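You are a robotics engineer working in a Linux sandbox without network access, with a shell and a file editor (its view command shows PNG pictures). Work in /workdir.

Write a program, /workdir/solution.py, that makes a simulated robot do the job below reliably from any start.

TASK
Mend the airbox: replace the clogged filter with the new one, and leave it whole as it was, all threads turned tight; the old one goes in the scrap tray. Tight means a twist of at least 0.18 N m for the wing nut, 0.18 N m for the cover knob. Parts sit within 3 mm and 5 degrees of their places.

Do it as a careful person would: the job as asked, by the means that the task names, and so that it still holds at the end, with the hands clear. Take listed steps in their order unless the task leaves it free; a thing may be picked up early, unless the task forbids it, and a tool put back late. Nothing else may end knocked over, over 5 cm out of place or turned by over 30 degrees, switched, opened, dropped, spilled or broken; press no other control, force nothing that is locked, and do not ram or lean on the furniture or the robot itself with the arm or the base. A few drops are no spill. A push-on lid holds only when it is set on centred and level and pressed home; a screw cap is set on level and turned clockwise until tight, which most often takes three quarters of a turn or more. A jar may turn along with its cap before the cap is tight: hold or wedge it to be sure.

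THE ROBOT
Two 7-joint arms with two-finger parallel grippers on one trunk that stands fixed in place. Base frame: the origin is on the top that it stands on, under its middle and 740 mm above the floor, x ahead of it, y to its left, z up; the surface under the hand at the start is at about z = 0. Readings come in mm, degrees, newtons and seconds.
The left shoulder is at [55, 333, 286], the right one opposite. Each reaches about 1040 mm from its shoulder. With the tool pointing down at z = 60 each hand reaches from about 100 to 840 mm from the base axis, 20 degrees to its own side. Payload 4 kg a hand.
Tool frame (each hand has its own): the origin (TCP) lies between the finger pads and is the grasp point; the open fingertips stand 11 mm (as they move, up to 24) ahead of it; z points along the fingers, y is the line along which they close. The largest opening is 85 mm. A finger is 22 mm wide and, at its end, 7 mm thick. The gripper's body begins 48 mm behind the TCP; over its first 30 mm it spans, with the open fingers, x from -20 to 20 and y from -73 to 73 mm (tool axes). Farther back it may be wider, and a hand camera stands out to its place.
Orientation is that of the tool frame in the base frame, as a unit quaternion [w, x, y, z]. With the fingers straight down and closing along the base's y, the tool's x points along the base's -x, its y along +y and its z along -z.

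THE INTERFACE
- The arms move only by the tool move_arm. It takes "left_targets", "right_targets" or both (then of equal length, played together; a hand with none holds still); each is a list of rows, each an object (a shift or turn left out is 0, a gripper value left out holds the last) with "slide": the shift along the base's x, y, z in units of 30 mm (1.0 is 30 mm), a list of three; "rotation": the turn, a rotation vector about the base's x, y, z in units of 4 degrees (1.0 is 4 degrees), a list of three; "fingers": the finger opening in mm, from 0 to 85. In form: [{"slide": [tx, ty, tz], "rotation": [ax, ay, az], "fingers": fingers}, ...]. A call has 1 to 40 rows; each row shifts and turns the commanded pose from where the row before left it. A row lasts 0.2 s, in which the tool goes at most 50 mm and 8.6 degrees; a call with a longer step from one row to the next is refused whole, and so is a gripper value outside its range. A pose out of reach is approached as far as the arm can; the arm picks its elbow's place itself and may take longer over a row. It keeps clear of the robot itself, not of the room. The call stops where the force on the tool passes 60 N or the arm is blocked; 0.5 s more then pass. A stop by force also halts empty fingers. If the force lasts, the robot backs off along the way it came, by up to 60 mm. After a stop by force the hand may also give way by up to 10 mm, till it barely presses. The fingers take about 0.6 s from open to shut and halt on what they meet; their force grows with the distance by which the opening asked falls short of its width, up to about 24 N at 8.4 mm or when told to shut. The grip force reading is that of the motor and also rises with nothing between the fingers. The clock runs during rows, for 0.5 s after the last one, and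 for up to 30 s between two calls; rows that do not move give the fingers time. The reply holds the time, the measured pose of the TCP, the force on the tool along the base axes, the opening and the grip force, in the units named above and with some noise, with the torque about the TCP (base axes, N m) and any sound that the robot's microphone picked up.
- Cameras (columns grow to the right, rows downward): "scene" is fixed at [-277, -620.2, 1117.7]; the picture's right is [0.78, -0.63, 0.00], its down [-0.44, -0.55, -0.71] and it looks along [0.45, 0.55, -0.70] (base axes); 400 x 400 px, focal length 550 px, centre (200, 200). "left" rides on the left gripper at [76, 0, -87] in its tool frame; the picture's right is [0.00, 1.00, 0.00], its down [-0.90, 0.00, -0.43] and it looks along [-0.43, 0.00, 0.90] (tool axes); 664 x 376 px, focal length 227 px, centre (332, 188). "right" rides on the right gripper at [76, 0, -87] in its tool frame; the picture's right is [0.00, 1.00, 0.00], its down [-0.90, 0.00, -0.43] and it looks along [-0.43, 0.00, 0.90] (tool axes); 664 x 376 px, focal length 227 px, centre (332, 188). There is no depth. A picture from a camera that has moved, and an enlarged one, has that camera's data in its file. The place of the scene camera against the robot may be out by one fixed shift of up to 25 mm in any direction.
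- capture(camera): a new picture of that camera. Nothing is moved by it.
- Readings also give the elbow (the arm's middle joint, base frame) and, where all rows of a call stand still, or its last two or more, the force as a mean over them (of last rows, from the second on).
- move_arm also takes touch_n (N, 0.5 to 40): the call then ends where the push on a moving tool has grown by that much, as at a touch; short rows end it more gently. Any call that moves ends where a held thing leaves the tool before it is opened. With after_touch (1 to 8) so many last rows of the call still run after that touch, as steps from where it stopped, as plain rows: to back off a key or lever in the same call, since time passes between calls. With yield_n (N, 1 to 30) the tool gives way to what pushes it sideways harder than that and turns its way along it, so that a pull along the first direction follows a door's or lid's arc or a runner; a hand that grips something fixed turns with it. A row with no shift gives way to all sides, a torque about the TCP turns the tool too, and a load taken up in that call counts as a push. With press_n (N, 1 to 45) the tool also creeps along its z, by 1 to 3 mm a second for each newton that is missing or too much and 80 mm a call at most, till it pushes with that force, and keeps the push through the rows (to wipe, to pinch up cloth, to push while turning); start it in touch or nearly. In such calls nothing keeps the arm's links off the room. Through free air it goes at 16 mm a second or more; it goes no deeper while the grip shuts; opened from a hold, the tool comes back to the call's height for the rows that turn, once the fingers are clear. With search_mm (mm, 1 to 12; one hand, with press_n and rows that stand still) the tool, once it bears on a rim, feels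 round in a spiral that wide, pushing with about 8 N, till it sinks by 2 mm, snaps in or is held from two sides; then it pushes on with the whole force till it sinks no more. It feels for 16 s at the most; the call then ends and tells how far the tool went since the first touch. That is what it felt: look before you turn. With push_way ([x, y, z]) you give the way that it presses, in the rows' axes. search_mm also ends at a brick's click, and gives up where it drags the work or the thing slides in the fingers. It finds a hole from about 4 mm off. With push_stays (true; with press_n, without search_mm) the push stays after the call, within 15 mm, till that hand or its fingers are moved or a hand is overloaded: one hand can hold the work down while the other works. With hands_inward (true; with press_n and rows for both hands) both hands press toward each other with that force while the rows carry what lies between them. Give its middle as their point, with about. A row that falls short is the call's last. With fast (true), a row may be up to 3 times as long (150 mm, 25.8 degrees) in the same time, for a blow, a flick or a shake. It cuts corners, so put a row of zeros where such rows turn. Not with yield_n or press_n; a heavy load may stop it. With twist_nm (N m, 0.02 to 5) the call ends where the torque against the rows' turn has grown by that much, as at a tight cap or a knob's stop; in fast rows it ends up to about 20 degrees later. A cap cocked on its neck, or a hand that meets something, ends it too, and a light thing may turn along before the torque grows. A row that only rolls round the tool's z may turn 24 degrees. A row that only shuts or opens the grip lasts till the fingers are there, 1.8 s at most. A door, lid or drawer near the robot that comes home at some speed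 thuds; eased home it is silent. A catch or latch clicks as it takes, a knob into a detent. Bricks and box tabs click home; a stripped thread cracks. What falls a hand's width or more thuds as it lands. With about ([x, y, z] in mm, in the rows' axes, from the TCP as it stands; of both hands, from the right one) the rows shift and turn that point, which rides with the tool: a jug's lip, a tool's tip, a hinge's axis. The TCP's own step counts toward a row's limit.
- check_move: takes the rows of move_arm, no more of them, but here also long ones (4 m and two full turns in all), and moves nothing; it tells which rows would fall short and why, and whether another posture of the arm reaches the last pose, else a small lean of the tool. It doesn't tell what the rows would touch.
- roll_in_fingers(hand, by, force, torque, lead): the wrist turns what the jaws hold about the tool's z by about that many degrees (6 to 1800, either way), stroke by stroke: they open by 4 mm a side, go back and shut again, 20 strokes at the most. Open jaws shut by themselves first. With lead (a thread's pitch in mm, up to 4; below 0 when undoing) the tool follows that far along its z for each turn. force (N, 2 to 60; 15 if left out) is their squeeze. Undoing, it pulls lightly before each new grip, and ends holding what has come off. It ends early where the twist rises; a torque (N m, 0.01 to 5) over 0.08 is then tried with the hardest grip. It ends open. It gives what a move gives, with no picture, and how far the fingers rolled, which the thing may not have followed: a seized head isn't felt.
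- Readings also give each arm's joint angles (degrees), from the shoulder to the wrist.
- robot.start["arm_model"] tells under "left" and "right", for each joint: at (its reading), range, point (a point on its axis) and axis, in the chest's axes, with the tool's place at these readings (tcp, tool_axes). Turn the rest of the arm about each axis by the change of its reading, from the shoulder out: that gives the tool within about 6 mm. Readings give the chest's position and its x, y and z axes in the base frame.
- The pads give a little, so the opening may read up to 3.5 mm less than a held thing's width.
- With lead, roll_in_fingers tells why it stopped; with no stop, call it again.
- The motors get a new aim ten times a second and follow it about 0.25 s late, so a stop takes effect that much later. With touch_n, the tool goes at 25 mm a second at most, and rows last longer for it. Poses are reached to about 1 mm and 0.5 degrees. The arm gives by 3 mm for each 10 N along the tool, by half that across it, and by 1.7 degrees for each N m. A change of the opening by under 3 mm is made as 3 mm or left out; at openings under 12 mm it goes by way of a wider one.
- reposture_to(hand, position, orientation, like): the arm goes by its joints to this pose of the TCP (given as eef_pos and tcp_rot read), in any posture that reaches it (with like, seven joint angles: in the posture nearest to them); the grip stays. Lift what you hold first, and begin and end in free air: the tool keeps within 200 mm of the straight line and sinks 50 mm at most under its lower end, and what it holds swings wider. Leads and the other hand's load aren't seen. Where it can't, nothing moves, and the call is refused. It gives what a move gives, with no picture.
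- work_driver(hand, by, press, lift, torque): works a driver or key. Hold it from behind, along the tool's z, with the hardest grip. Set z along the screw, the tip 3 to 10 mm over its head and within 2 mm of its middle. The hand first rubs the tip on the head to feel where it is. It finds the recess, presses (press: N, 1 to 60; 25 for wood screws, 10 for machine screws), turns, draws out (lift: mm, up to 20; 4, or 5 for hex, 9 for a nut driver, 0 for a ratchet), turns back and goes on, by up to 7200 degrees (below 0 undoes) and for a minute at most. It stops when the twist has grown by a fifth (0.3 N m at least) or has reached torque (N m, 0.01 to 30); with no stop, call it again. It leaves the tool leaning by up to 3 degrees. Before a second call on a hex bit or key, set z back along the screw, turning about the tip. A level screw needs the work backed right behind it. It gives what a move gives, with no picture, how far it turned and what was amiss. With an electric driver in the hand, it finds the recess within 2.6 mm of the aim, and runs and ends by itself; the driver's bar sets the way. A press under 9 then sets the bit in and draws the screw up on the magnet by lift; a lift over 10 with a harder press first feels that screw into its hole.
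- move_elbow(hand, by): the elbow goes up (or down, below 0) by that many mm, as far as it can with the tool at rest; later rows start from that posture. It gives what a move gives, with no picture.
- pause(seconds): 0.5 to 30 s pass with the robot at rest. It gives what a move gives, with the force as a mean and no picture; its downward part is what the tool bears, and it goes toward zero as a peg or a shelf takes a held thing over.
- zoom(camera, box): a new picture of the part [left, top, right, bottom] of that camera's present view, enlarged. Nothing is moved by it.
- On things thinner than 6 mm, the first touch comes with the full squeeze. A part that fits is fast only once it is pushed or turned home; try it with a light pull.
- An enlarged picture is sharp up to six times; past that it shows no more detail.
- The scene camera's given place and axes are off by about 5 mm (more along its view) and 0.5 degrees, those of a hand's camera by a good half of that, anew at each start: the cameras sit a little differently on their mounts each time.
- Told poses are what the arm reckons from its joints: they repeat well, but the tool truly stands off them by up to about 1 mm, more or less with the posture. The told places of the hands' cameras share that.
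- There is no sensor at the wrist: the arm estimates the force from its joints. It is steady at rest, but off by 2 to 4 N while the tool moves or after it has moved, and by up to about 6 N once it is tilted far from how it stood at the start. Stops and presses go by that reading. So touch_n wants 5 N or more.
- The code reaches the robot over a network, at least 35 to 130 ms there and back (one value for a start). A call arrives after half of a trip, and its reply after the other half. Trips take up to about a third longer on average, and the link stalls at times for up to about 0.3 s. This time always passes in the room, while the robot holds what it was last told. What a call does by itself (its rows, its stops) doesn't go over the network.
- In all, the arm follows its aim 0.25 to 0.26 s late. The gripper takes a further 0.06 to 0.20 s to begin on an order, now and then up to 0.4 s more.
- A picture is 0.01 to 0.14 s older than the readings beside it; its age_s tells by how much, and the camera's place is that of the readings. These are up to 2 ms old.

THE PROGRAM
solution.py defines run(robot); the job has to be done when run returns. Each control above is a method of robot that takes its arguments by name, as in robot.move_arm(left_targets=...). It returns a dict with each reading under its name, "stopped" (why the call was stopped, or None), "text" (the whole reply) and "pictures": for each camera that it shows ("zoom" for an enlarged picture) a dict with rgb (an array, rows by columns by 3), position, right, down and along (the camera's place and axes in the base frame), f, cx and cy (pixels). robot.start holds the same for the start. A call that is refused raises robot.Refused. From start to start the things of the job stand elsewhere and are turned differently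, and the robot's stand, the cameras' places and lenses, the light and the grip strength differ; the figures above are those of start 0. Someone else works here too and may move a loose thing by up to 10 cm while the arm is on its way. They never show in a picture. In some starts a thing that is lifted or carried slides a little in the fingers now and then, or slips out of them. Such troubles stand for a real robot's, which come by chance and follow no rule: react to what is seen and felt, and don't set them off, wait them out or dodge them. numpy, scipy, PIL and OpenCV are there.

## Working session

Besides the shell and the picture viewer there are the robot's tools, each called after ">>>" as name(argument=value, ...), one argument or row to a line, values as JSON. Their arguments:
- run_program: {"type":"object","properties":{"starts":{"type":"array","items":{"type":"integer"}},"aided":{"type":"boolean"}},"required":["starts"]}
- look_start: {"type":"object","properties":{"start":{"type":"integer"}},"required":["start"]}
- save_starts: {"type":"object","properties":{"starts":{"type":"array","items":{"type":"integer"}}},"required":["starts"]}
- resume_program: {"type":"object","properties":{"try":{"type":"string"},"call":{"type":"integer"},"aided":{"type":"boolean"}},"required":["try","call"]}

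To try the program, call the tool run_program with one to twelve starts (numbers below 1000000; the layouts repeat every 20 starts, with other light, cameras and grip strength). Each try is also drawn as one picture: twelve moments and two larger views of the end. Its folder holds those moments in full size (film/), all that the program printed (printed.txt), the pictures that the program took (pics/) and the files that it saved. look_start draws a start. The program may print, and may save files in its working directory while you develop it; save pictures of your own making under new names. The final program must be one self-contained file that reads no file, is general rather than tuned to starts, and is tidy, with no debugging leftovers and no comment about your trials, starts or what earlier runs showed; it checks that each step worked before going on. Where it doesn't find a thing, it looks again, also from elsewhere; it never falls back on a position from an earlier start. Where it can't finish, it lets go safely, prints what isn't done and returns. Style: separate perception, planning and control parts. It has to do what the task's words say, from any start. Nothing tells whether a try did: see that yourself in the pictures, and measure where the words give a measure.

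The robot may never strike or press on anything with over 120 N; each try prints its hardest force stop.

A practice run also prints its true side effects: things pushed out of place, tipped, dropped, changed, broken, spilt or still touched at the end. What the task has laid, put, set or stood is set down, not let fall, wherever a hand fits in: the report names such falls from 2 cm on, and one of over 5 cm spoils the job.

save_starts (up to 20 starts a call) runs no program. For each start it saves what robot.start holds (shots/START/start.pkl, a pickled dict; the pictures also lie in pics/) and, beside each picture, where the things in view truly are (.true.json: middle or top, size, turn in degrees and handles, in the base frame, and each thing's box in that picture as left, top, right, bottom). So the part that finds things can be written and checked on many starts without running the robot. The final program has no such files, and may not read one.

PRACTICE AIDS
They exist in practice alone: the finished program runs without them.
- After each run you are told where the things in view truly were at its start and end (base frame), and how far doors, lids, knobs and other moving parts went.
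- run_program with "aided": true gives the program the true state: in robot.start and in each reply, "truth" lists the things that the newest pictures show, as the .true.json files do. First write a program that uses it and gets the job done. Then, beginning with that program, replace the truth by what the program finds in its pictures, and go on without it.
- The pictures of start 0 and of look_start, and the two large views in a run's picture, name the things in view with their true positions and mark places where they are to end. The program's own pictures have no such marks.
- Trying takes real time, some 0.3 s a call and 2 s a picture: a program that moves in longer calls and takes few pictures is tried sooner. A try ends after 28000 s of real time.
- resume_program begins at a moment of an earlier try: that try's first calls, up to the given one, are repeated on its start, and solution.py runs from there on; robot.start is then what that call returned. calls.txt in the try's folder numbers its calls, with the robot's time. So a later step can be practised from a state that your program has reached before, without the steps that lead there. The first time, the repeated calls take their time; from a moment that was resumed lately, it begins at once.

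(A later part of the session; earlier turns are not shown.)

```bash
cd /workdir; cat src/e_fit.py src/f_find.py
```

```text
COARSE_TO_FINE = (2.0, 1.3, 0.8, 0.5, 0.35, 0.35)


def align(arrange, give, reaches=COARSE_TO_FINE):
    """Pull models onto the edges in some pictures; gives the state and the share of edges met.

    arrange(state) lists (view, mount, shape, pose, others); `give` says how far each entry
    of the state is expected to stray from zero.
    """
    give = np.asarray(give, float)
    state, met = np.zeros(len(give)), 0.0
    for reach in reaches:
        nudged = [arrange(state + 0.01 * step) for step in np.eye(len(give))]
        slopes, gaps, merits = [], [], []
        for k, (view, mount, shape, pose, others) in enumerate(arrange(state)):
            view.camera = view.told @ mount
            points, pixels, normals = view.contour(shape, pose, others)
            if len(points) == 0:
                continue
            scale = view.scale(pose(shape.middle))
            offsets, merit = view.edges_near(pixels, normals, max(1.5, reach * scale))
            moved = [view.project(terms[k][3](points), view.told @ terms[k][1]) for terms in nudged]
            slopes.append(((np.array(moved) - pixels) * normals).sum(2).T / (0.01 * scale))
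            gaps.append(offsets / scale)
            merits.append(merit)
        if not gaps:
            return state, 0.0
        slopes, gaps, merits = np.vstack(slopes), np.concatenate(gaps), np.concatenate(merits)
        step = np.zeros(len(give))
        for spread in reach * np.array([1.0, 0.6, 0.4, 0.3]):
            weights = merits / (1 + ((gaps - slopes @ step) / spread) ** 2) / (1.2 * reach) ** 2
            normal = slopes.T @ (slopes * weights[:, None]) + np.diag(give ** -2.0)
            step = np.linalg.solve(normal, slopes.T @ (weights * gaps) - state / give ** 2)
        state += step
        met = np.mean(merits * np.exp(-((gaps - slopes @ step) / reach) ** 2))
    return state, met


def refine(views, shape, pose, give, others=(), reaches=COARSE_TO_FINE):
    """The pose near this one that fits best; `give` is for x, y, z and the turns about them."""
    mounts = [view.told.inverse() @ view.camera for view in views]

    def arrange(state):
        moved = pose.moved(state[:3], state[3:])
        return [(view, mount, shape, moved, others) for view, mount in zip(views, mounts)]

    state, met = align(arrange, give, reaches)
    return pose.moved(state[:3], state[3:]), met


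def edge_maps(view, tolerance):
    """For each of twelve directions, how clear an edge lies within so many pixels."""
    gx, gy = view.slopes
    xx, xy, yy = (gx * gx).mean(2), (gx * gy).mean(2), (gy * gy).mean(2)
    direction = np.degrees(np.arctan2(2 * xy, xx - yy)) / 2
    clear = np.maximum(view.steepness - 2.5 * view.grain, 0)
    clear = clear / (clear + 3 * view.grain)
    maps = [cv2.dilate(clear * np.clip(1.5 - np.abs(wrap(direction - angle, 180)) / 14, 0, 1), disc(tolerance))
            for angle in range(0, 180, 15)]
    return np.array([cv2.GaussianBlur(m.astype(np.float32), (0, 0), 0.4 + tolerance / 3) for m in maps])


def sweep(view, shape, poses, radius, others=()):
    """Slide each pose level within the radius; gives (score, best place) for each, best first."""
    scale = view.scale(poses[0].p)
    step = max(1.0, 1.5 / scale, radius / 25)
    maps = edge_maps(view, 0.55 * step * scale)
    grid = np.mgrid[-radius:radius + step:step, -radius:radius + step:step, 0:1].reshape(3, -1).T
    grid = grid[np.linalg.norm(grid, axis=1) <= radius]
    found = []
    for pose in poses:
        points, _, normals = view.contour(shape, pose, others)
        if len(points) < 20:
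            continue
        some = np.linspace(0, len(points) - 1, 160).astype(int)
        bins = np.round(np.arctan2(normals[some, 1], normals[some, 0]) * 12 / np.pi).astype(int) % 12
        pixels = np.round(view.project(pose(points[some]) + grid[:, None])).astype(int)
        shown = view.shows(pixels)
        pixels *= shown[..., None]
        scores = (maps[bins, pixels[..., 1], pixels[..., 0]] * shown).mean(1)
        found.append((scores.max(), pose.moved(grid[scores.argmax()])))
    return sorted(found, key=lambda item: -item[0])


LEAST_MERIT, FAIR_MERIT, SURE_MERIT = 0.3, 0.45, 0.52


def spins(part, step):
    """The turns about its axis under which a part has to be looked for."""
    period = part.shape.period
    return np.arange(0, period, step) if period else [part.pose.spin if part.pose else 0.0]


def colour_share(view, colour, points):
    """The share of these points that the picture shows in this colour."""
    pixels = np.round(view.project(points)).astype(int)
    pixels = pixels[view.shows(pixels)]
    return view.coloured(colour)[pixels[:, 1], pixels[:, 0]].mean() if len(pixels) else 1.0


def best_fit(view, part, poses, radius, others=(), tilt=0.01, floor=None):
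    """Merit and pose of the best fit near one of these poses.

    With a floor, the part has to rest on that level and to be mostly in sight.
    """
    shape, fits = part.shape, [(0.0, None)]
    give = [9, 9, 4, tilt, tilt, 6 if shape.period or 10 < poses[0].tilt < 170 else 0.01]
    for _, pose in sweep(view, shape, poses, radius, others)[:3]:
        pose, merit = refine([view], shape, pose, give, others)
        merit *= min(1.0, colour_share(view, part.colour, pose(shape.bulk)) / 0.15)
        if floor is not None:
            whole = shape.contour(pose.inverse()(view.camera.p))
            merit *= min(1.0, 1.6 * len(view.contour(shape, pose, others)[0]) / len(whole))
            merit *= np.interp(shape.lowest(pose) - floor, [-10, -4, 6, 14], [0, 1, 1, 0])
        fits.append((merit, pose))
    return likeliest(fits)


def recognise(view, part, poses, radius, others=(), tilt=0.01):
    """The part's pose, if the picture shows it near one of these poses."""
    merit, pose = best_fit(view, part, poses, radius, others, tilt)
    return pose if merit > LEAST_MERIT else None


def fit_resting(view, part, place, radius, others=()):
    """Merit and pose of the part standing or lying near this place, on its level."""
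    shape = part.shape
    poses = [shape.resting(turn(UP * spin), place) for spin in spins(part, 6)]
    fits = [best_fit(view, part, poses, radius, others, floor=place[2])]
    if fits[0][0] > SURE_MERIT and abs(fits[0][1].p[2] - place[2]) < 4:
        return fits[0]
    merit, pose = best_fit(view, part, poses, radius, others, 4, place[2])
    fits.append((merit - 0.04, pose))
    for tilt, roll in part.rests:
        poses = [shape.resting(turn(UP * way) @ turn([0, tilt, 0]) @ turn(UP * roll), place)
                 for way in (spins(part, 6) if tilt == 180 else range(0, 360, 10))]
        fits.append(best_fit(view, part, poses, radius, others, 4, place[2]))
    return likeliest(fits)


def fit_snagged(view, part, stud, others=()):
    """Merit and pose of the part caught on the stud above its seat, perhaps askew."""
    tilts = [np.zeros(3)] + [tilt * heading(way) for tilt in (8, 16) for way in range(0, 360, 45)]
    poses = [Pose(level(stud, part.seat + rise), turn(tilt) @ turn(UP * spin))
             for rise in range(0, 31, 5) for tilt in tilts for spin in spins(part, 12)]
    return best_fit(view, part, poses, 12, others, tilt=5)


def on_level(view, part, pose, z, others=()):
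    """Fit again with the part's height held at z, which makes its place more exact."""
    eye, middle = view.camera.p, pose(part.shape.middle)
    shift = (middle - eye) * (z - pose.p[2]) / (middle[2] - eye[2])
    give = [3, 3, 0.05, 0.01, 0.01, 4 if part.shape.period else 0.01]
    return refine([view], part.shape, pose.moved(shift), give, others, COARSE_TO_FINE[2:])[0]


def on_axis(view, part, pose, stud, others=()):
    """Fit again with the part held on the stud's axis, which makes its height more exact."""
    eye, middle = view.camera.p, pose(part.shape.middle)
    ray = middle - eye
    z = pose.p[2] + ray[2] * ((stud - middle)[:2] @ ray[:2]) / (ray[:2] @ ray[:2])
    give = [0.03, 0.03, 3, 0.01, 0.01, 4]
    return refine([view], part.shape, upright(level(stud, z), pose.spin), give, others,
                  COARSE_TO_FINE[1:])[0]


def calibrate(views, cover, knob):
    """From several views of the shut airbox: the camera's mount, the cover's and knob's poses."""
    rows, offsets, turns = [], [], []
    for view in views:
        above = [(knob.shape, cover.pose.moved(UP * cover.shape.height))]
        pose = recognise(view, cover, [cover.pose], 18, above)
        if pose is None:
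            return None
        rows.append(np.hstack([np.eye(3)[:, :2], -view.told.R]))
        offsets.append(pose.p - UP * cover.seat)
        tops = [upright(pose.p + UP * cover.shape.height, spin) for spin in spins(knob, 4)]
        turns.append(np.exp(2j * np.pi * sweep(view, knob.shape, tops, 2)[0][1].spin / knob.shape.period))
    guess = np.linalg.lstsq(np.vstack(rows), np.concatenate(offsets), rcond=None)[0]
    spin = np.angle(sum(turns)) * knob.shape.period / (2 * np.pi)

    def unpack(state):
        return (Pose(guess[2:] + state[:3], turn(state[3:6])),
                upright(level(guess[:2] + state[6:8], cover.seat)),
                upright(level(guess[:2] + state[8:10], knob.seat), spin + state[10]))

    def arrange(state):
        mount, below, above = unpack(state)
        terms = []
        for view, stray in zip(views, state[11:].reshape(-1, 3)):
            terms.append((view, mount, cover.shape, below.moved(stray), [(knob.shape, above)]))
            terms.append((view, mount, knob.shape, above.moved(stray), ()))
        return terms

    state, met = align(arrange, [3] * 3 + [0.4] * 3 + [3] * 4 + [5] + [0.15] * 3 * len(views))
    return unpack(state) if met > LEAST_MERIT else None


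def bare_table(view, seeds=None):
    """Mask of the table's top where nothing lies on it: the calm stretch that most seed pixels are in."""
    sharp = 2.2 + 1.5 * view.grain
    calm = cv2.erode(((view.steepness < sharp) & view.coloured(TABLE)).astype(np.uint8), disc(2))
    labels = ndimage.label(calm)[0]
    columns, rows = (view.table_pixels() if seeds is None else seeds).T
    votes = np.bincount(labels[rows, columns], minlength=2)
    bare = cv2.dilate((labels == 1 + votes[1:].argmax()).astype(np.uint8), disc(2)) > 0
    labels = ndimage.label(~bare)[0]
    return ~np.isin(labels, labels[~bare & (view.steepness > 1.7 * sharp)])


def likely_places(view, part, z):
    """Places at height z where a wide picture shows a patch of the part's colour and size."""
    mask = ~bare_table(view) if part.colour is GREY else view.coloured(part.colour)
    mask = ndimage.binary_fill_holes(cv2.morphologyEx(mask.astype(np.uint8), cv2.MORPH_CLOSE, disc(2)))
    depth = cv2.GaussianBlur(cv2.distanceTransform(mask.astype(np.uint8), cv2.DIST_L2, 5), (0, 0), 1.5)
    rows, columns = np.nonzero((depth > 0.8) & (depth == ndimage.maximum_filter(depth, 11)))
    found = []
    for place, size in zip(view.onto(np.column_stack([columns, rows]), z), depth[rows, columns]):
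        share = size / view.scale(place) / part.shape.bound
        if 0.15 < share < 1.6 and -90 < place[0] < 750 and abs(place[1]) < 700:
            found.append((abs(np.log(share / 0.7)), place))
    places = []
    for _, place in sorted(found, key=lambda item: item[0]):
        if all(apart(place, other) > 0.5 * part.shape.bound for other in places):
            places.append(place)
    return places


class TableMap:
    """How high things may stand on each cell of the table, carved from wide pictures."""

    CELL, CORNER, SIZE, CEILING = 5.0, np.array([-100.0, -750.0]), (190, 300), 280

    def __init__(self, views):
        self.places = np.moveaxis(np.indices(self.SIZE), 0, -1) * self.CELL + self.CORNER
        self.heights = np.full(self.SIZE, self.CEILING, np.float32)
        self.strays = np.zeros(self.SIZE, bool)     # cells that something has come to lie on since
        for view in views:
            bare = bare_table(view).astype(np.float32)
            for z in range(0, self.CEILING, 10):
                points = np.dstack([self.places, np.full(self.SIZE, z)])
                free = view.sample(bare, view.project(points)) > 0.5
                self.heights[free] = np.minimum(self.heights[free], z)

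    def around(self, place, radius):
        return np.linalg.norm(self.places - place[:2], axis=2) < radius

    def cells(self, points):
        index = np.round((points[..., :2] - self.CORNER) / self.CELL).astype(int)
        return tuple(np.moveaxis(np.clip(index, 0, np.array(self.SIZE) - 1), -1, 0))

    def outline_airbox(self, stud):
        """Put the airbox's true heights in the place of what the pictures leave standing there."""
        x, y = np.moveaxis(self.places - stud[:2], 2, 0)

        def box(angle, start, end, half):
            c, s, _ = heading(angle)
            return (start < c * x + s * y) & (c * x + s * y < end) & (np.abs(c * y - s * x) < half)

        start, end, half, thickness = AIRBOX[0]
        angles = np.arange(0, 360, 3)
        filled = np.array([(self.heights[box(angle, start, end, half)] > 0).mean() for angle in angles])
        angle = bearing(sum(heading(a) for a in angles[filled > filled.max() - 0.02]))
        self.cap(box(angle, start - 30, end + 30, half + 30), thickness)
        for *extent, height in AIRBOX:
            self.heights[box(angle, *extent)] = height
        self.heights[self.around(stud, DISH_RADIUS)] = DISH_TOP

    def fill_hollows(self):
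        """Close the gaps in tall things, where a plain side of theirs may have passed for the table."""
        tall = cv2.morphologyEx(self.heights * (self.heights > 150), cv2.MORPH_CLOSE, disc(60 / self.CELL))
        self.heights = np.maximum(self.heights, tall)

    def in_sight(self, eye, points, heights):
        """Which points the eye sees past things of these heights."""
        shown = np.ones(len(points), bool)
        for rise in range(6, 280, 6):
            ray = points + (eye - points) * np.minimum(rise / (eye[2] - points[:, 2:]), 1)
            shown &= heights[self.cells(ray)] < ray[:, 2]
        return shown

    def cap(self, cells, height):
        """Take note that nothing but known parts stands higher than this on these cells."""
        self.heights[cells] = np.minimum(self.heights[cells], height)
        self.strays[cells] = False

    def notice(self, view, cells, known, load=()):
        """Mark those of the cells that a wide picture shows to be covered, past the known heights."""
        points = np.dstack([self.places, np.zeros(self.SIZE)])[cells]
        pixels = view.project(points)
        shown = view.shows(pixels) & (pixels[:, 1] < view.project(view.tool([16, 0, 26]))[1])
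        shown &= (known[cells] == 0) & self.in_sight(view.camera.p, points, known)
        if len(load):
            hull = cv2.convexHull(view.project(load).astype(np.float32))
            shown &= np.array([cv2.pointPolygonTest(hull, tuple(pixel), True) < -12 for pixel in pixels])
        seeds = np.round(pixels[shown]).astype(int)
        self.strays[self.cells(points[shown])] = ~bare_table(view, seeds)[seeds[:, 1], seeds[:, 0]]
        labels = ndimage.label(self.strays)[0]
        self.strays &= np.bincount(labels.ravel())[labels] > 5


def find_tray(views, table, tray):
    """The pose of that island of the map which has the tray's size and its pale floor."""
    solid = cv2.morphologyEx((table.heights > 0).astype(np.uint8), cv2.MORPH_OPEN, disc(6))
    labels, count = ndimage.label(solid)
    best, least = None, 35.0
    for label in range(1, count + 1):
        middle, sides, angle = cv2.minAreaRect(table.places[labels == label].astype(np.float32))
        pose = upright(level(middle, 0), angle + 90 * (sides[1] > sides[0]))
        misfit = np.abs(np.sort(sides)[::-1] - 2 * tray.shape.points[:, :2].max(0) - 15).max()
        pale = np.median([colour_share(view, PALE, pose(tray.shape.bulk)) for view in views])
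        misfit += 80 * max(0.0, 0.45 - pale)
        if misfit < least:
            best, least = pose, misfit
    return best
```

```bash
cd /workdir; cat src/g_plan.py src/h_hand.py
```

```text
# ======================================================================================
# Planning
# ======================================================================================

BLOCKED = 50            # a cost that tells of the gripper coming too near to something
HIGH = 420.0            # the TCP's height over everything on the table
LEAST_LEAN, MOST_LEAN = -36, 72       # of the tool at the table; more lean raises the camera
HOVER = 100.0           # how far over its place the hand first looks whether that is free


class Reach:
    """What one arm reaches with its elbow up."""

    def __init__(self, model, chest):
        points = np.array(model["point"], float)
        self.shoulder = points[1] + chest
        self.sense = np.sign(model["axis"][0][2])      # the two arms count their joints opposite ways
        self.upper = np.linalg.norm(points[3] - points[1])
        self.fore = np.linalg.norm(points[5] - points[3])
        self.hand = np.linalg.norm(model["tcp"] - points[5])

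    def to_wrist(self, tool):
        return tool.p - self.hand * tool.axis - self.shoulder

    def easy_yaw(self, tool):
        """The tool's yaw at which the last joint is in the middle of its range."""
        return bearing(self.to_wrist(tool)) + 180

    def posture(self, tool):
        """The joint angles with the whole arm in one upright plane; None out of reach."""
        span = self.to_wrist(tool)
        length = np.linalg.norm(span)
        if not 275 < length < self.upper + self.fore - 35:
            return None
        rise = np.degrees(np.arcsin(span[2] / length))
        shoulder, wrist = (np.degrees(np.arccos((near ** 2 + length ** 2 - far ** 2) / (2 * near * length)))
                           for near, far in ((self.upper, self.fore), (self.fore, self.upper)))
        forearm = heading(bearing(span)) * np.cos(np.radians(rise - wrist)) + UP * np.sin(np.radians(rise - wrist))
        bend = np.degrees(np.arccos(np.clip(forearm @ tool.axis, -1, 1)))
        twist = wrap(tool_yaw(tool) - self.easy_yaw(tool))
        return [self.sense * bearing(span), 90 - rise - shoulder, 0, shoulder + wrist, 0, bend, self.sense * twist]

    def strain(self, tool, twist=True):
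        """Near 0 for an easy pose, more towards the joints' limits, infinite past them."""
        joints = self.posture(tool)
        if joints is None or joints[5] > 112:
            return np.inf
        stretch = np.linalg.norm(self.to_wrist(tool)) - 480
        return (stretch / 190) ** 6 + (joints[5] / 105) ** 8 + twist * (joints[6] / 130) ** 6

    def effort(self, tool):
        """The strain of coming down to this pose from above."""
        return max(self.strain(tool), self.strain(tool.moved(UP * HOVER)))


def gripper_points(opening):
    """Points on the underside of the gripper, in the tool frame."""
    tip, jaw = fingertip(opening), opening / 2
    slabs = [((-11, 11), (jaw, jaw + 9), tip), ((-11, 11), (jaw + 9, jaw + 22), tip - 16),
             ((-14, 14), (jaw + 22, min(73, jaw + 40)), -20), ((-20, 20), (0, 73), -48),
             ((-45, 45), (0, 50), -78), ((50, 100), (0, 35), -68), ((-80, 80), (0, 50), -160),
             ((-50, 50), (0, 50), -225), ((-50, 50), (0, 50), -290)]
    points = np.vstack([np.mgrid[x0:x1:(2 + (x1 - x0) // 14) * 1j, y0:y1:(2 + (y1 - y0) // 14) * 1j,
                                 z:z:1j].reshape(3, -1).T for (x0, x1), (y0, y1), z in slabs])
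    return np.vstack([points, points * [1, -1, 1]])


def grip_on(part, pose, yaw, lean=0.0):
    """The tool's pose for holding a part that stands, if need be a little askew."""
    axis = tool_pose(pose.p, yaw, lean).axis
    corner = part.bite * np.cos(np.radians(lean)) + 9 * abs(np.sin(np.radians(lean)))
    pinch = part.pinch + max(0.0, corner - max(part.bite, part.pinch - 2))
    askew = Pose(pose.p, pose.R @ turn(-UP * pose.spin))
    return askew @ tool_pose(UP * pinch - (fingertip(part.width) - part.bite) * axis, yaw, lean)


def standing_grips(part, pose, lean):
    """Cost, tool pose and opening of the ways to hold a standing part with the jaws flat on it."""
    return [((lean / 25) ** 2, grip_on(part, pose, pose.spin + yaw, lean), part.opening)
            for yaw in range(0, 360, part.shape.period or 15)]


def pinch_at(point, height, width, yaw, lean, aside=0.0):
    """The tool's pose for pinching a point this high over the floor, that far aside of the pads' middle.

    None if the fingers cannot get down to it.
    """
    slant, tool = np.radians(abs(lean)), tool_pose(point, yaw, lean)
    bite = min(9.0, (height - 0.2 - (11 - aside) * np.sin(slant)) / np.cos(slant))
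    uphill = tool.R[:, 0] * np.sign(tool.R[2, 0])
    tool = tool.moved(aside * uphill - (fingertip(width) - bite) * tool.axis)
    return tool if bite > 0.8 and tool(gripper_points(width))[:, 2].min() > point[2] - height else None


def lying_grips(part):
    """Cost, tool pose and opening of the ways to hold a lying part, best so that leaning the tool raises it."""
    (along, width), pose, grips = part.waist, part.pose, []
    winged = part.shape.period == 180
    waist = pose(UP * along) - UP * winged * abs(pose.R[2, 0]) * width / 2
    flats = bearing(pose.R[:, int(winged)]) + np.arange(0, 360, part.shape.period or 30)
    for way in [bearing(pose.axis)] if pose.tilt < 168 else flats:
        for lean, aside in itertools.product((0, 10, 20, 28, 35, 50, 60), (0, 7)):
            for yaw, sign, room in ((way, 1, LEAST_LEAN), (way + 180, -1, MOST_LEAN)):
                left = max(0.0, pose.tilt - lean - abs(room) + 8)
                tool = pinch_at(waist, waist[2] - part.foot, width, yaw, sign * lean, aside)
                grips.append((left / 3 + (lean / 40) ** 2 + aside / 3, tool))
    if 80 < pose.tilt < 125 and part.shape.height < 70:
        for side, lean in itertools.product((-90, 90), (0, 20, -20)):
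            height = part.middle[2] - part.foot
            tool = pinch_at(part.middle, height, part.shape.height, bearing(pose.axis) + side, lean)
            grips.append((40 + abs(lean) / 10, tool))
    return [(cost, tool, part.gape(tool)) for cost, tool in grips if tool]


def pressing_grips(part):
    """Cost, tool pose and opening of the ways to put the shut fingertips on top of a part."""
    points = part.pose(part.shape.points)
    top = points[points[:, 2] > points[:, 2].max() - 3].mean(0)
    top = level(top, points[:, 2].max())
    tools = [(lean, tool_pose(top, yaw, lean)) for yaw in range(0, 360, 15) for lean in (0, 15, -15)]
    return [(abs(lean) / 5, tool.moved(-fingertip(0) * tool.axis), 0) for lean, tool in tools]


def stance(shape, hold, width):
    """The tool's pose that sets a held part down at the origin, as nearly upright as the gripper allows."""
    x, y, z = DOWN @ hold.axis
    needed = -np.degrees(np.arctan2(x, z)) * (abs(y) < 0.5)
    for lean in np.linspace(needed, 0, 1 + int(abs(needed) // 2.5)):
        R = tool_pose(UP, 0, lean).R @ hold.R
        R = turn(UP * yaw_of(R)) if lean == needed and abs(y) < 0.5 else R
        tool = shape.resting(R, np.zeros(3)) @ hold.inverse()
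        gap = max(0.0, -tool([[-11, 0, fingertip(width)], [11, 0, fingertip(width)]])[:, 2].min())
        if LEAST_LEAN <= lean <= MOST_LEAN and gap < 9 and tool(gripper_points(width))[:, 2].min() > -gap - 0.5:
            break
    return tool.moved(UP * gap)


def glide(start, goal, yaw_change, step, bow=0.0):
    """Poses from start to goal, at most a row apart; the yaw goes the way given, the path bows out leftwards."""
    leans = [turn(-UP * tool_yaw(pose)) @ pose.R for pose in (start, goal)]
    tipping, way = turn_vector(leans[1] @ leans[0].T), goal.p - start.p
    degrees = abs(yaw_change) + np.linalg.norm(tipping)
    count = int(np.ceil(max(np.hypot(np.linalg.norm(way), np.pi * bow) / step, degrees / 8, 1)))
    return [Pose(start.p + share * way + bow * np.sin(np.pi * share) * unit(np.cross(UP, way)),
                 turn(UP * (tool_yaw(start) + share * yaw_change)) @ turn(share * tipping) @ leans[0])
            for share in np.arange(1, count + 1) / count]


def at_least(pose, z):
    return Pose(level(pose.p, max(pose.p[2], z)), pose.R)


class Terrain:
    """What is in the way when one part is handled: the table's map and all other parts."""

    MARGINS = ((5, 60.0), (15, 4.0), (30, 1.0))     # mm, and the cost of coming nearer than that

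    def __init__(self, table, stud, parts, strays):
        self.table, self.stud = table, stud
        heights = np.maximum(table.heights, np.float32(40 * strays) * table.strays)
        heights[table.around(stud, 10)] = STUD_TOP
        for part in parts:
            points = part.pose(part.shape.points)
            corners = cv2.convexHull(np.column_stack(table.cells(points)[::-1]).astype(np.int32))
            stroke = 1 if part.shape is TRAY_SHAPE else cv2.FILLED
            cells = cv2.drawContours(np.zeros(table.SIZE, np.uint8), [corners], 0, 1, stroke) > 0
            heights[cells] = np.maximum(heights[cells], points[:, 2].max())
        self.heights = heights
        self.room = ndimage.distance_transform_edt(heights == 0) * table.CELL
        self.grown = [cv2.dilate(heights, disc(margin / table.CELL)) for margin, _ in self.MARGINS]

    def crowding(self, tool, opening):
        points = tool(gripper_points(opening))
        cells = self.table.cells(points)
        return sum(cost * ((grown[cells] > 0) & (points[:, 2] < grown[cells] + margin / 2)).any()
                   for grown, (margin, cost) in zip(self.grown, self.MARGINS))

    def route(self, reach, start, goal, yaw_change, points):
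        """The best way for these points of the tool over and round everything: its cost, height and bow."""
        options = []
        for bow in (0, 40, -40, 90, -90, 150, -150):
            if abs(bow) > 0.6 * apart(start.p, goal.p):
                break
            path = [start] + glide(start, goal, yaw_change, 12, bow)
            places = np.array([pose(points) for pose in path])
            depths = np.array([pose.p[2] for pose in path])[:, None] - places[..., 2]
            for grown, risk in ((self.grown[1], 0), (self.grown[0], 80), (self.heights, 160)):
                z = min((grown[self.table.cells(places)] + 10 + depths).max(), HIGH)
                z = max(z, min(start.p[2], goal.p[2]))
                flown = glide(at_least(start, z), at_least(goal, z), yaw_change, 60, bow)
                strain = min(100, max(reach.strain(pose, twist=False) for pose in [at_least(start, z)] + flown))
                options.append((z + risk + abs(bow) / 2 + 10 * strain, z, bow))
        return min(options)

    def best_grip(self, reach, grips, yaw=None, shunned=()):
        """Cost and tool pose of the best of these grips, near this yaw and unlike the shunned ones."""
        options = [(np.inf, None)]
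        for cost, tool, opening in grips:
            cost += reach.effort(tool) + (0 if yaw is None else abs(wrap(tool_yaw(tool) - yaw)) / 200)
            cost += 25 * sum(apart(tool.p, other.p) < 15 and tool.angle_to(other) < 25 for other in shunned)
            if cost < np.inf:
                options.append((cost + self.crowding(tool, opening), tool))
        return cheapest(options)

    def admits(self, eye, point):
        """Whether the point lies in the open, where the eye can see it."""
        return self.table.in_sight(eye, point[None], self.heights)[0]

    def way_out(self, part):
        """The shift that slides a hemmed-in part furthest into the open."""
        room = ndimage.distance_transform_edt(self.heights < part.foot + 3) * self.table.CELL
        shifts = np.array([70 * heading(angle) for angle in range(0, 360, 10)])
        paths = part.middle + shifts[:, None] * np.linspace(0.1, 1, 10)[:, None]
        return shifts[np.sqrt(room[self.table.cells(paths)]).mean(1).argmax()]

    def low_places(self, near):
        """Places, nearest first, that between them take in the low things a part may have landed on."""
        places = self.table.places[(self.table.heights > 0) & (self.table.heights < 10)]
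        places, chosen = places[np.linalg.norm(places - near[:2], axis=1) < 200], []
        for place in places[np.argsort(np.linalg.norm(places - near[:2], axis=1))]:
            if all(apart(place, other) > 50 for other in chosen):
                chosen.append(level(place, 2))
        return chosen

    def free_spots(self, part, near):
        """Bare places to stand the part on, the handiest first."""
        places, room = self.table.places[::4, ::4].reshape(-1, 2), self.room[::4, ::4].ravel()
        to_stud = np.linalg.norm(places - self.stud[:2], axis=1)
        spare = room - part.shape.radius
        cost = (to_stud + np.linalg.norm(places - near[:2], axis=1)) / 2 + 4 * np.maximum(50 - spare, 0)
        usable = np.flatnonzero((spare > 22) & (to_stud > 85 + part.shape.radius) & (places[:, 0] > 170))
        return [level(places[k], 0) for k in usable[np.argsort(cost[usable])]]


# ======================================================================================
# Control
# ======================================================================================

class Mishap(Exception):
    """A step went wrong; it may be tried again."""


class Hand:
    """One arm with its gripper and camera."""

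    TOUCH = 6.0     # N

    def __init__(self, robot, side, readings):
        self.robot, self.side, self.readings = robot, side, readings
        self.reach = Reach(readings["arm_model"][side], np.array(readings["chest position"]))
        self.aim = self.pose            # the commanded pose
        self.mount = Pose()             # how its camera sits off the place that is told
        self.lens = None                # its camera's pose on the tool, focal length, centre and size
        self.grey = None                # the table's colour as its camera sees it
        self.load = None                # the part it holds,
        self.hold, self.span = None, 0  # that part's pose in the tool frame, and the jaws' width on it

    def reading(self, name):
        return np.array(self.readings[f"{self.side}_{name}"], float)

    @property
    def pose(self):
        return Pose(self.reading("eef_pos"), Rotation.from_quat(np.roll(self.reading("tcp_rot"), -1)).as_matrix())

    @property
    def width(self):
        return float(self.reading("width"))

    @property
    def twist(self):
        return self.reading("moment")[2]

    @property
    def load_points(self):
        """The held part's points in the tool frame."""
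        return self.hold(self.load.shape.points) if self.load else np.zeros((0, 3))

    def send(self, rows, **options):
        """Play the rows; tells why they were stopped, if they were."""
        reply = self.robot.move_arm(**{f"{self.side}_targets": rows}, **options)
        self.readings.update(reply)
        return reply["stopped"]

    def follow(self, path, fingers=None, linger=0, **options):
        """Go through these poses; tells whether a touch or twist that was asked for ended it."""
        for first in range(0, len(path), 36):
            poses = [self.aim] + path[first:first + 36]
            rows = [{"slide": ((b.p - a.p) / 30).tolist(), "rotation": (turn_vector(b.R @ a.R.T) / 4).tolist()}
                    for a, b in zip(poses, poses[1:])]
            if fingers is not None:
                rows[0]["fingers"] = float(fingers)
            stopped = self.send(rows + [{}] * linger, **options)
            felt = bool(stopped) and "asked" in stopped
            self.aim = self.on_line(poses) if felt else self.pose if stopped else poses[-1]
            if self.load and self.width < self.span - 6:
                self.load.pose, self.load.lost, self.load.fell = self.pose @ self.hold, True, True
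                self.load = None
                raise Mishap("it slipped out of the fingers")
            if felt:
                return True
            if stopped:
                raise Mishap(stopped.split(";")[0])
        return False

    def on_line(self, poses):
        """The commanded pose after a touch: on the line of these poses, as far as the tool got."""
        way, here = unit(poses[-1].p - poses[0].p), self.pose
        turned = wrap(tool_yaw(here) - tool_yaw(poses[0])) * (not np.allclose(poses[0].R, poses[1].R, atol=0.01))
        return poses[0].moved(way * ((here.p - poses[0].p) @ way), UP * turned)

    def yaw_change(self, goal):
        """The roll to the goal, going the way that keeps the last joint within its range."""
        joint = self.reading("joint angles")[6] * self.reach.sense
        easy = [self.reach.easy_yaw(pose) for pose in (self.aim, goal)]
        now = joint + wrap(tool_yaw(self.aim) - easy[0] - joint)
        change = wrap(tool_yaw(goal) - tool_yaw(self.aim))
        then = now + change - wrap(easy[1] - easy[0])
        return change - 360 * np.sign(then) * (abs(then) > 190)

    def move(self, goal, step=45, bow=0, **options):
        """Go to a pose through free air, and make sure of being there."""
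        for _ in range(3):
            if self.follow(glide(self.aim, goal, self.yaw_change(goal), step, bow), **options):
                return True
            miss = self.pose.p - goal.p
            if np.linalg.norm(miss) < 2.5 and self.pose.angle_to(goal) < 1.5:
                self.aim = self.aim.moved(0.25 * miss)
                return False
            self.aim, bow = self.pose, 0
        raise Mishap(f"the {self.side} arm did not get where it was sent")

    def swing(self, goal):
        """Go to a pose by the joints, which also sets the elbow upright; for free air only."""
        self.readings.update(self.robot.reposture_to(
            hand=self.side, position=goal.p.tolist(), like=[float(a) for a in self.reach.posture(goal)],
            orientation=np.roll(Rotation.from_matrix(goal.R).as_quat(), 1).tolist()))
        self.aim = self.pose

    @property
    def is_contorted(self):
        """Whether the shoulder has turned far aside, or the wrist is bent the wrong way."""
        joints = self.reading("joint angles")
        return abs(joints[0] - self.reach.sense * bearing(self.reach.to_wrist(self.pose))) > 70 or joints[5] < 0

    def rise(self, by, step=3, **options):
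        """Shift straight up, or down, whatever the tool bears."""
        return self.follow(glide(self.aim, self.aim.moved(UP * by), 0, step), **options)

    def feel_down(self, z):
        """Lower the TCP to this height; tells whether it came to bear on something on the way."""
        while self.aim.p[2] > z + 0.1:
            if self.rise(z - self.aim.p[2], step=4, touch_n=self.TOUCH) or self.pose.p[2] > z + 1.2:
                before = self.pose.p[2]
                self.rise(-2.5)
                if before - self.pose.p[2] < 1.2:
                    self.rise(self.pose.p[2] - self.aim.p[2] - 0.5)
                    return True
        return False

    def wipe(self, shift):
        """Slide the tool by this shift while it presses down lightly."""
        self.follow(glide(self.aim, self.aim.moved(shift), 0, 3), press_n=8, push_way=[0, 0, -1])
        self.aim = self.pose

    def helix(self, axis, angle, pitch, step):
        """Poses that turn the tool about an upright axis as a thread of this pitch does."""
        count = int(np.ceil(abs(angle) / step))
        arm = self.aim.p - level(axis, self.aim.p[2])
        return [self.aim.moved(turn(UP * a) @ arm - arm + UP * pitch * a / 360, UP * a)
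                for a in angle * np.arange(1, count + 1) / count]

    def roll(self, angle, pitch=0.0, **options):
        """Turn an upright tool about its own axis; anticlockwise from above is positive."""
        return self.follow(self.helix(self.aim.p, angle, pitch, 20), **options)

    def fingers(self, opening):
        self.send([{"fingers": float(opening)}, {}, {}])

    def close(self, part):
        self.fingers(0)
        if not -3 - 2 * part.lies < self.width - part.girth(self.pose) < 5:
            raise Mishap("the fingers did not close on it squarely")
        self.load, self.hold, self.span = part, self.pose.inverse() @ part.pose, self.width

    def release(self):
        part, self.load = self.load, None
        part.pose, part.fell = self.pose @ self.hold, False
        self.fingers(min(85, max(part.opening, self.span + 16)))

    def look(self, point=None, half=None):
        """A picture: the whole view, or `half` mm to each side of a point, enlarged."""
        picture = self.robot.capture(camera=self.side)["pictures"][self.side] if point is None else \
            self.robot.zoom(camera=self.side, box=self.box_around(point, half))["pictures"]["zoom"]
        view = View(picture, self.pose, self.width, self.mount, self.grey)
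        if point is None:
            self.lens = (self.pose.inverse() @ view.told, view.f, view.centre, view.rgb.shape[1::-1])
        if self.grey is None:
            columns, rows = view.table_pixels().T
            view.grey = self.grey = np.median(view.rgb[rows, columns], axis=0)
        return view

    def box_around(self, point, half):
        seat, f, centre, size = self.lens
        x, y, depth = (self.pose @ seat @ self.mount).inverse()(point)
        radius = min(max(f * half * np.linalg.norm([x, y, depth]) / depth ** 2, 25), size[1] / 2)
        middle = np.clip(centre + f * np.array([x, y]) / depth, radius, np.array(size) - radius)
        return [int(edge) for edge in (*(middle - radius), *(middle + radius))]
```

```bash
cd /workdir; sed -n 1,340p src/i_job.py
```

```text
# ======================================================================================
# The job
# ======================================================================================

LOOK_RISE = 42.0        # how far over its grip the hand looks at a part
LEANS = (0, -15, 15, -25, 25, -35, 35)
STATIONS = (("left", (360, 380), 180, 10), ("right", (280, 0), 0, 15), ("right", (380, 40), 180, 10),
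            ("right", (360, -260), 180, 10))
REST = {"left": tool_pose((280, 560, HIGH), 180), "right": tool_pose((360, -330, HIGH), 180)}
ENOUGH_TWIST, AIMED_TWIST = 0.28, 0.5       # N m; the task asks for 0.18
TRIES = 6


class Job:
    def __init__(self, robot):
        readings = dict(robot.start)
        self.hands = {side: Hand(robot, side, readings) for side in ("right", "left")}
        self.worker = self.hands["right"]
        self.parts = make_parts()
        self.knob, self.cover, self.nut, self.retainer, self.old, self.new, self.tray = self.parts
        self.table, self.stud, self.surveys = None, None, 0
        self.chosen, self.shunned = None, []        # the grip chosen last, and those that came to nothing
        self.steps = [("look over the table", self.survey, None), ("measure the airbox", self.measure, None)]
        self.steps += [(f"take off the {part.name}", self.take_off, part)
                       for part in (self.knob, self.cover, self.nut, self.retainer)]
        self.steps += [("put the clogged filter in the scrap tray", self.scrap, self.old)]
        self.steps += [(f"put on the {part.name}", self.put_on, part)
                       for part in (self.new, self.retainer, self.nut, self.cover, self.knob)]
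        self.steps += [("see that the clogged filter is still in the tray", self.scrap, self.old)]

    def run(self):
        while self.steps and self.persist(*self.steps[0]):
            self.steps.pop(0)
        self.let_go()
        print("Not done: " + "; ".join(step[0] for step in self.steps) if self.steps else "The airbox is mended.")

    def persist(self, title, action, part):
        self.shunned = []
        for attempt in range(TRIES):
            self.chosen = None
            try:
                action(*[part] if part else [])
                return True
            except (Mishap, self.worker.robot.Refused) as mishap:
                print(f"{title}: {mishap}")
                self.shunned += [self.chosen] if self.chosen else []
                self.let_go(rest=attempt % 2)
        return False

    def let_go(self, rest=True):
        """Set down whatever is held, and get the hands clear."""
        for hand in self.hands.values():
            for action in (self.unload, self.withdraw) + (self.rest,) * rest:
                try:
                    action(hand)
                except (Mishap, hand.robot.Refused) as mishap:
                    print(f"clearing the {hand.side} hand: {mishap}")

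    def unload(self, hand):
        if hand.load and self.on_stud(hand.pose @ hand.hold):
            if hand.load.pitch and self.is_caught():
                return hand.release()
            self.lift_off_stud()
        if hand.load:
            self.park(hand)

    def withdraw(self, hand):
        if hand.load:
            hand.feel_down(0)
            hand.release()
        hand.fingers(min(85, max(hand.width + 8, 46)))
        hand.rise(max(0, 200 - hand.aim.p[2]), step=15)

    # ---------------------------------------------------------------- getting about

    def known(self):
        return [part for part in self.parts if part.pose and not part.lost]

    def terrain(self, without=None, strays=True):
        return Terrain(self.table, self.stud, [p for p in self.known() if p is not without], strays)

    def fly(self, hand, goal):
        """Go to a pose high over the table."""
        hand.rise(max(0, HIGH - 50 - hand.aim.p[2]), step=45, fingers=85)
        hand.swing(goal)

    def rest(self, hand):
        if np.linalg.norm(hand.aim.p - REST[hand.side].p) > 10:
            self.fly(hand, REST[hand.side])

    def travel(self, hand, goal, opening=None):
        """Up, across and down to the goal, no higher than the things on the way call for."""
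        for other in self.hands.values():
            if other is not hand:
                self.rest(other)
        if hand.is_contorted and not hand.load:
            self.fly(hand, tool_pose((330, hand.reach.shoulder[1] / 4, HIGH - 50), tool_yaw(goal)))
        terrain, step = self.terrain(hand.load), 22 if hand.load else 45
        _, z, bow = self.route(hand, terrain, goal, opening)
        if z > hand.aim.p[2]:
            hand.rise(z - hand.aim.p[2], step)
        hand.move(at_least(goal, z), step, bow, fingers=opening)
        if z > goal.p[2] + 1 and terrain.crowding(goal, hand.width) < BLOCKED:
            hand.move(goal, step)
        elif z > goal.p[2] + 1 and hand.feel_down(goal.p[2]):
            raise Mishap("the hand met something on its way down")

    def route(self, hand, terrain, goal, opening=None):
        points = np.vstack([gripper_points(max(hand.width, opening or 0)), hand.load_points[::3]])
        return terrain.route(hand.reach, hand.aim, goal, hand.yaw_change(goal), points)

    def look_for_strays(self, hand):
        """Note what lies below the hand that was not there before."""
        known = self.terrain(hand.load, strays=False).grown[1]
        self.table.notice(hand.look(), self.table.around(hand.aim.p, 110), known, hand.pose(hand.load_points))

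    def work_yaw(self):
        """The yaw from which the hand can turn half a turn clockwise on the stud."""
        return self.worker.reach.easy_yaw(tool_pose(self.stud, 0)) + 90

    # ---------------------------------------------------------------- finding things

    def survey(self):
        """Map the table from high up, from other places each time; find airbox, new filter and tray."""
        views, shift = [], 45 * heading(140 * self.surveys) * (self.surveys > 0)
        self.surveys += 1
        for side, place, yaw, lean in STATIONS:
            hand = self.hands[side]
            self.fly(hand, tool_pose(level(place, HIGH) + shift, yaw, lean))
            views.append(hand.look())
            for part, z in ((self.cover, self.cover.seat), (self.new, 0)):
                part.pose = part.pose or self.spot(hand, views[-1], part, z)
            if hand is not self.worker:
                self.rest(hand)
        table = TableMap(views)
        self.tray.pose = find_tray(views, table, self.tray)
        missing = [part.name for part in (self.cover, self.new, self.tray) if part.pose is None]
        if missing:
            raise Mishap("found no " + " and no ".join(missing))
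        if self.stud is None:
            self.stud = level(self.cover.middle, STUD_TOP)
            self.knob.pose = upright(level(self.stud, self.knob.seat))
        for part in self.known():
            if part.foot < 10:
                table.cap(table.around(part.middle, part.shape.radius + 20), TRAY_FLOOR * (part is self.tray))
        table.outline_airbox(self.stud)
        table.fill_hollows()
        table.heights[table.around(np.zeros(3), 50)] = np.maximum(table.heights[table.around(np.zeros(3), 50)], 90)
        for hand in self.hands.values():
            table.heights[table.around(hand.reach.shoulder, 58)] = HIGH
        self.table = table

    def spot(self, hand, view, part, z):
        """Look more closely at what might be the part, standing at height z, in a wide picture."""
        shape = part.shape
        for place in likely_places(view, part, z + shape.middle[2])[:8]:
            pose = recognise(hand.look(place, 1.5 * shape.bound + 15), part, [upright(level(place, z))],
                             0.5 * shape.bound + 12)
            if pose:
                return Pose(level(pose.p, z), pose.R)
        return None

    def measure(self):
        """Look at the airbox from all sides, to learn the stud's place and the camera's."""
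        hand, views = self.worker, []
        hand.mount = Pose()
        for turned, z in ((60, 290), (20, 195), (-70, 195), (-160, 195), (-220, 290), (-240, 195)):
            self.travel(hand, tool_pose(level(self.stud, z), self.work_yaw() + turned), 85)
            views.append(hand.look(level(self.stud, 115), 60))
        found = calibrate(views, self.cover, self.knob)
        if found is None:
            self.cover.pose = self.stud = None
            self.survey()
            raise Mishap("the cover and its knob were not seen clearly")
        hand.mount, self.cover.pose, self.knob.pose = found
        self.stud = level(self.knob.pose.p, STUD_TOP)
        for part in (self.nut, self.retainer, self.old):
            part.pose = upright(level(self.stud, part.seat))

    def on_stud(self, pose):
        return apart(pose.p, self.stud) < 10.5 and pose.p[2] > 25 and pose.tilt < 35

    def screens(self, part, place):
        """The bodies that may hide some of the part if its middle is at this place."""
        return [(STUD_SHAPE, Pose(self.stud))] + [
            (other.shape, other.pose) for other in self.known()
            if other is not part and other.middle[2] > place[2] and apart(other.middle, place) < 90]

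    def see_on_stud(self, part):
        """From where the hand is: whether the part sits on the stud, and how."""
        heights = np.linspace(part.seat, part.thread, 3) if part.pitch else [part.seat]
        poses = [upright(level(self.stud, z), spin) for z in heights for spin in spins(part, 6)]
        view = self.worker.look(level(self.stud, part.seat + part.shape.height * 0.7), part.shape.radius + 18)
        others = self.screens(part, poses[0](part.shape.middle))
        pose = recognise(view, part, poses, 4, others)
        if pose and part.pitch and self.on_stud(pose):
            pose = on_axis(view, part, pose, self.stud, others)
        elif pose and abs(pose.p[2] - part.seat) < 2:
            pose = on_level(view, part, pose, part.seat, others)
        part.pose, part.lost = pose or part.pose, pose is None
        return not part.lost

    def see_resting(self, hand, part):
        """From where the hand is: whether the part rests about where it is thought to, and how."""
        place = level(part.middle, part.foot if part.foot > 25 else 1.0)
        view, others = hand.look(part.middle, part.shape.bound + 22), self.screens(part, part.middle)
        merit, pose = fit_resting(view, part, place, 18, others)
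        part.lost = merit < LEAST_MERIT
        if part.lost:
            return False
        foot = part.shape.lowest(pose)
        floor = min((0.0, TRAY_FLOOR), key=lambda z: abs(z - foot))
        if hand is not self.worker:
            pose = pose.moved(UP * (np.round(place[2] - 1) - foot))
        elif abs(foot - floor) < 2:
            pose = on_level(view, part, pose, pose.p[2] + floor - foot, others)
        part.pose = pose
        self.table.strays[self.table.around(part.middle, part.shape.bound + 10)] = False
        return True

    def see_in_hand(self, hand):
        """Measure how the part sits in the fingers; tells where that puts it."""
        part, tool = hand.load, hand.pose
        expected = tool @ hand.hold
        part.pose = expected
        turns = np.arange(-30, 31, 6) if part.shape.period else [0]
        view = hand.look(expected(part.shape.middle * 1.4), part.shape.radius + 20)
        others = [(STUD_SHAPE, Pose(self.stud))]
        pinch = Pose(expected(UP * part.pinch))
        for pivots in ((0,), (-8, 8, -16, 16), (-24, 24, -32, 32)):
            swung = [pinch.moved(0, tool.R[:, 1] * a) @ pinch.inverse() @ expected for a in pivots]
            poses = [pose.moved(-UP * drop, pose.axis * a) for pose in swung for drop in (0, 5, 10, 15) for a in turns]
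            pose = recognise(view, part, poses, 4, others, tilt=3)
            if pose:
                break
        if pose is None:
            raise Mishap("it is not to be seen in the fingers")
        if np.linalg.norm(np.cross(pose.axis, expected.axis)) < 0.025 and abs(pose.p[2] - expected.p[2]) < 1.2:
            straight = expected.moved(pose.p - expected.p, UP * wrap(pose.spin - expected.spin))
            pose = on_level(view, part, straight, expected.p[2], others)
        part.pose, hand.hold = pose, tool.inverse() @ pose
        return pose

    def see_snagged(self, part):
        """From where the hand is: whether the part hangs on the stud above its seat, and how."""
        middle = level(self.stud, part.seat + 15) + part.shape.middle
        view = self.worker.look(middle, part.shape.radius + 30)
        merit, pose = fit_snagged(view, part, self.stud, self.screens(part, middle))
        if merit > FAIR_MERIT and self.on_stud(pose):
            part.pose, part.lost = pose, False
        return not part.lost

    def inspect(self, part):
        """Go and look at the part from close above; tells whether it is where it was thought to be."""
        if self.on_stud(part.pose):
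            above = max(STUD_TOP, part.seat + part.shape.height) + 32
            yaw = tool_yaw(self.worker.aim) if apart(self.worker.aim.p, self.stud) < 20 else self.work_yaw()
            self.travel(self.worker, tool_pose(level(self.stud, above), yaw), part.opening)
            return self.see_on_stud(part) or self.see_snagged(part)
        part.pose = part.righted
        _, tool, hand = self.choose_grip(part)
        self.travel(hand, tool.moved(UP * HOVER), part.opening)
        self.look_for_strays(hand)
        _, tool, hand = self.choose_grip(part)
        terrain, outlook = self.terrain(part), tool.moved(-LOOK_RISE * tool.axis)
        while terrain.crowding(outlook, part.opening) >= BLOCKED and outlook.p[2] < tool.p[2] + HOVER:
            outlook = outlook.moved(UP * 10)
        self.travel(hand, outlook, part.opening)
        return self.see_resting(hand, part)

    def locate(self, part):
        """Go and look at the part where it was last; if it is not there, search for it."""
        last = part.pose
        if part.lost and apart(last.p, self.stud) < 30:
            part.pose = upright(level(self.stud, part.seat))
        if (not part.lost or self.on_stud(part.pose)) and self.inspect(part):
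            return
        for pose in self.sightings(part, last.p):
            part.pose = pose
            self.table.strays[self.table.around(part.middle, part.shape.bound + 45)] = False
            try:
                if self.inspect(part):
                    return
            except Mishap as mishap:
                print(f"looking for the {part.name}: {mishap}")
                self.let_go(rest=False)
        part.pose = last
        raise Mishap("it is nowhere to be seen")

    def sightings(self, part, last):
        """Go from lookout to lookout; yields the clear sights of a lost part at once, the doubtful ones last."""
        doubtful = []
        for hand, tool in self.lookouts(last):
            self.travel(hand, tool, 85)
            merit, pose = self.scan(hand, part, last)
            if merit > FAIR_MERIT:
                yield pose
            elif merit > LEAST_MERIT:
                doubtful.append((merit, pose))
        for _, pose in sorted(doubtful, key=lambda fit: -fit[0]):
            yield pose

    def lookouts(self, place):
        """Hands and poses to search from: first above the place, then over the whole table."""
        terrain = self.terrain()
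        near = [(hand, tool) for hand in self.hands.values() for turned in (70, -110, -20)
                for tool in [tool_pose(level(place, 260), hand.reach.easy_yaw(tool_pose(place, 0)) + turned, 10)]
                if hand.reach.strain(tool) < 5 and terrain.crowding(tool, 85) < BLOCKED]
        return near[:3] + [(self.hands[side], tool_pose(level(spot, HIGH), yaw, lean))
                           for side, spot, yaw, lean in sorted(STATIONS, key=lambda station: apart(station[1], place))]

    def scan(self, hand, part, last):
        """Merit and pose of the likeliest sight of a lost part from where the hand is."""
        shape, view, terrain = part.shape, hand.look(), self.terrain(strays=False)
        eye, middle = view.camera.p, min(shape.middle[2], shape.radius)
        patches = sorted(likely_places(view, part, middle), key=lambda place: apart(place, last))
        places = [level(place, 1) for place in patches if terrain.admits(eye, level(place, shape.height + 12))][:8]
        if apart(eye, last) < 150:
            deck = max([other.deck for other in self.known() if self.on_stud(other.pose)] + [DISH_TOP - 5])
            places += [level(self.stud, deck)] + terrain.low_places(last)[:10]
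        fits = [(0.0, None)]
        for place in places:
            centre = place + UP * middle
            if view.shows(view.project(centre), 12) and not view.behind_fingers(centre[None])[0]:
                closer = hand.look(centre, shape.bound + 44)
                merit, pose = fit_resting(closer, part, place, 40, self.screens(part, centre))
                if pose and (place[2] > 25 or terrain.admits(eye, pose(shape.middle) + UP * 20)):
                    fits.append((merit, pose))
                if fits[-1][0] > FAIR_MERIT:
                    break
        return likeliest(fits)

    # ---------------------------------------------------------------- picking and placing

    def handiest(self, part, grips):
        """Cost, tool pose and hand of the best of these grips for either hand."""
        terrain, options = self.terrain(part), []
        for hand in self.hands.values():
```

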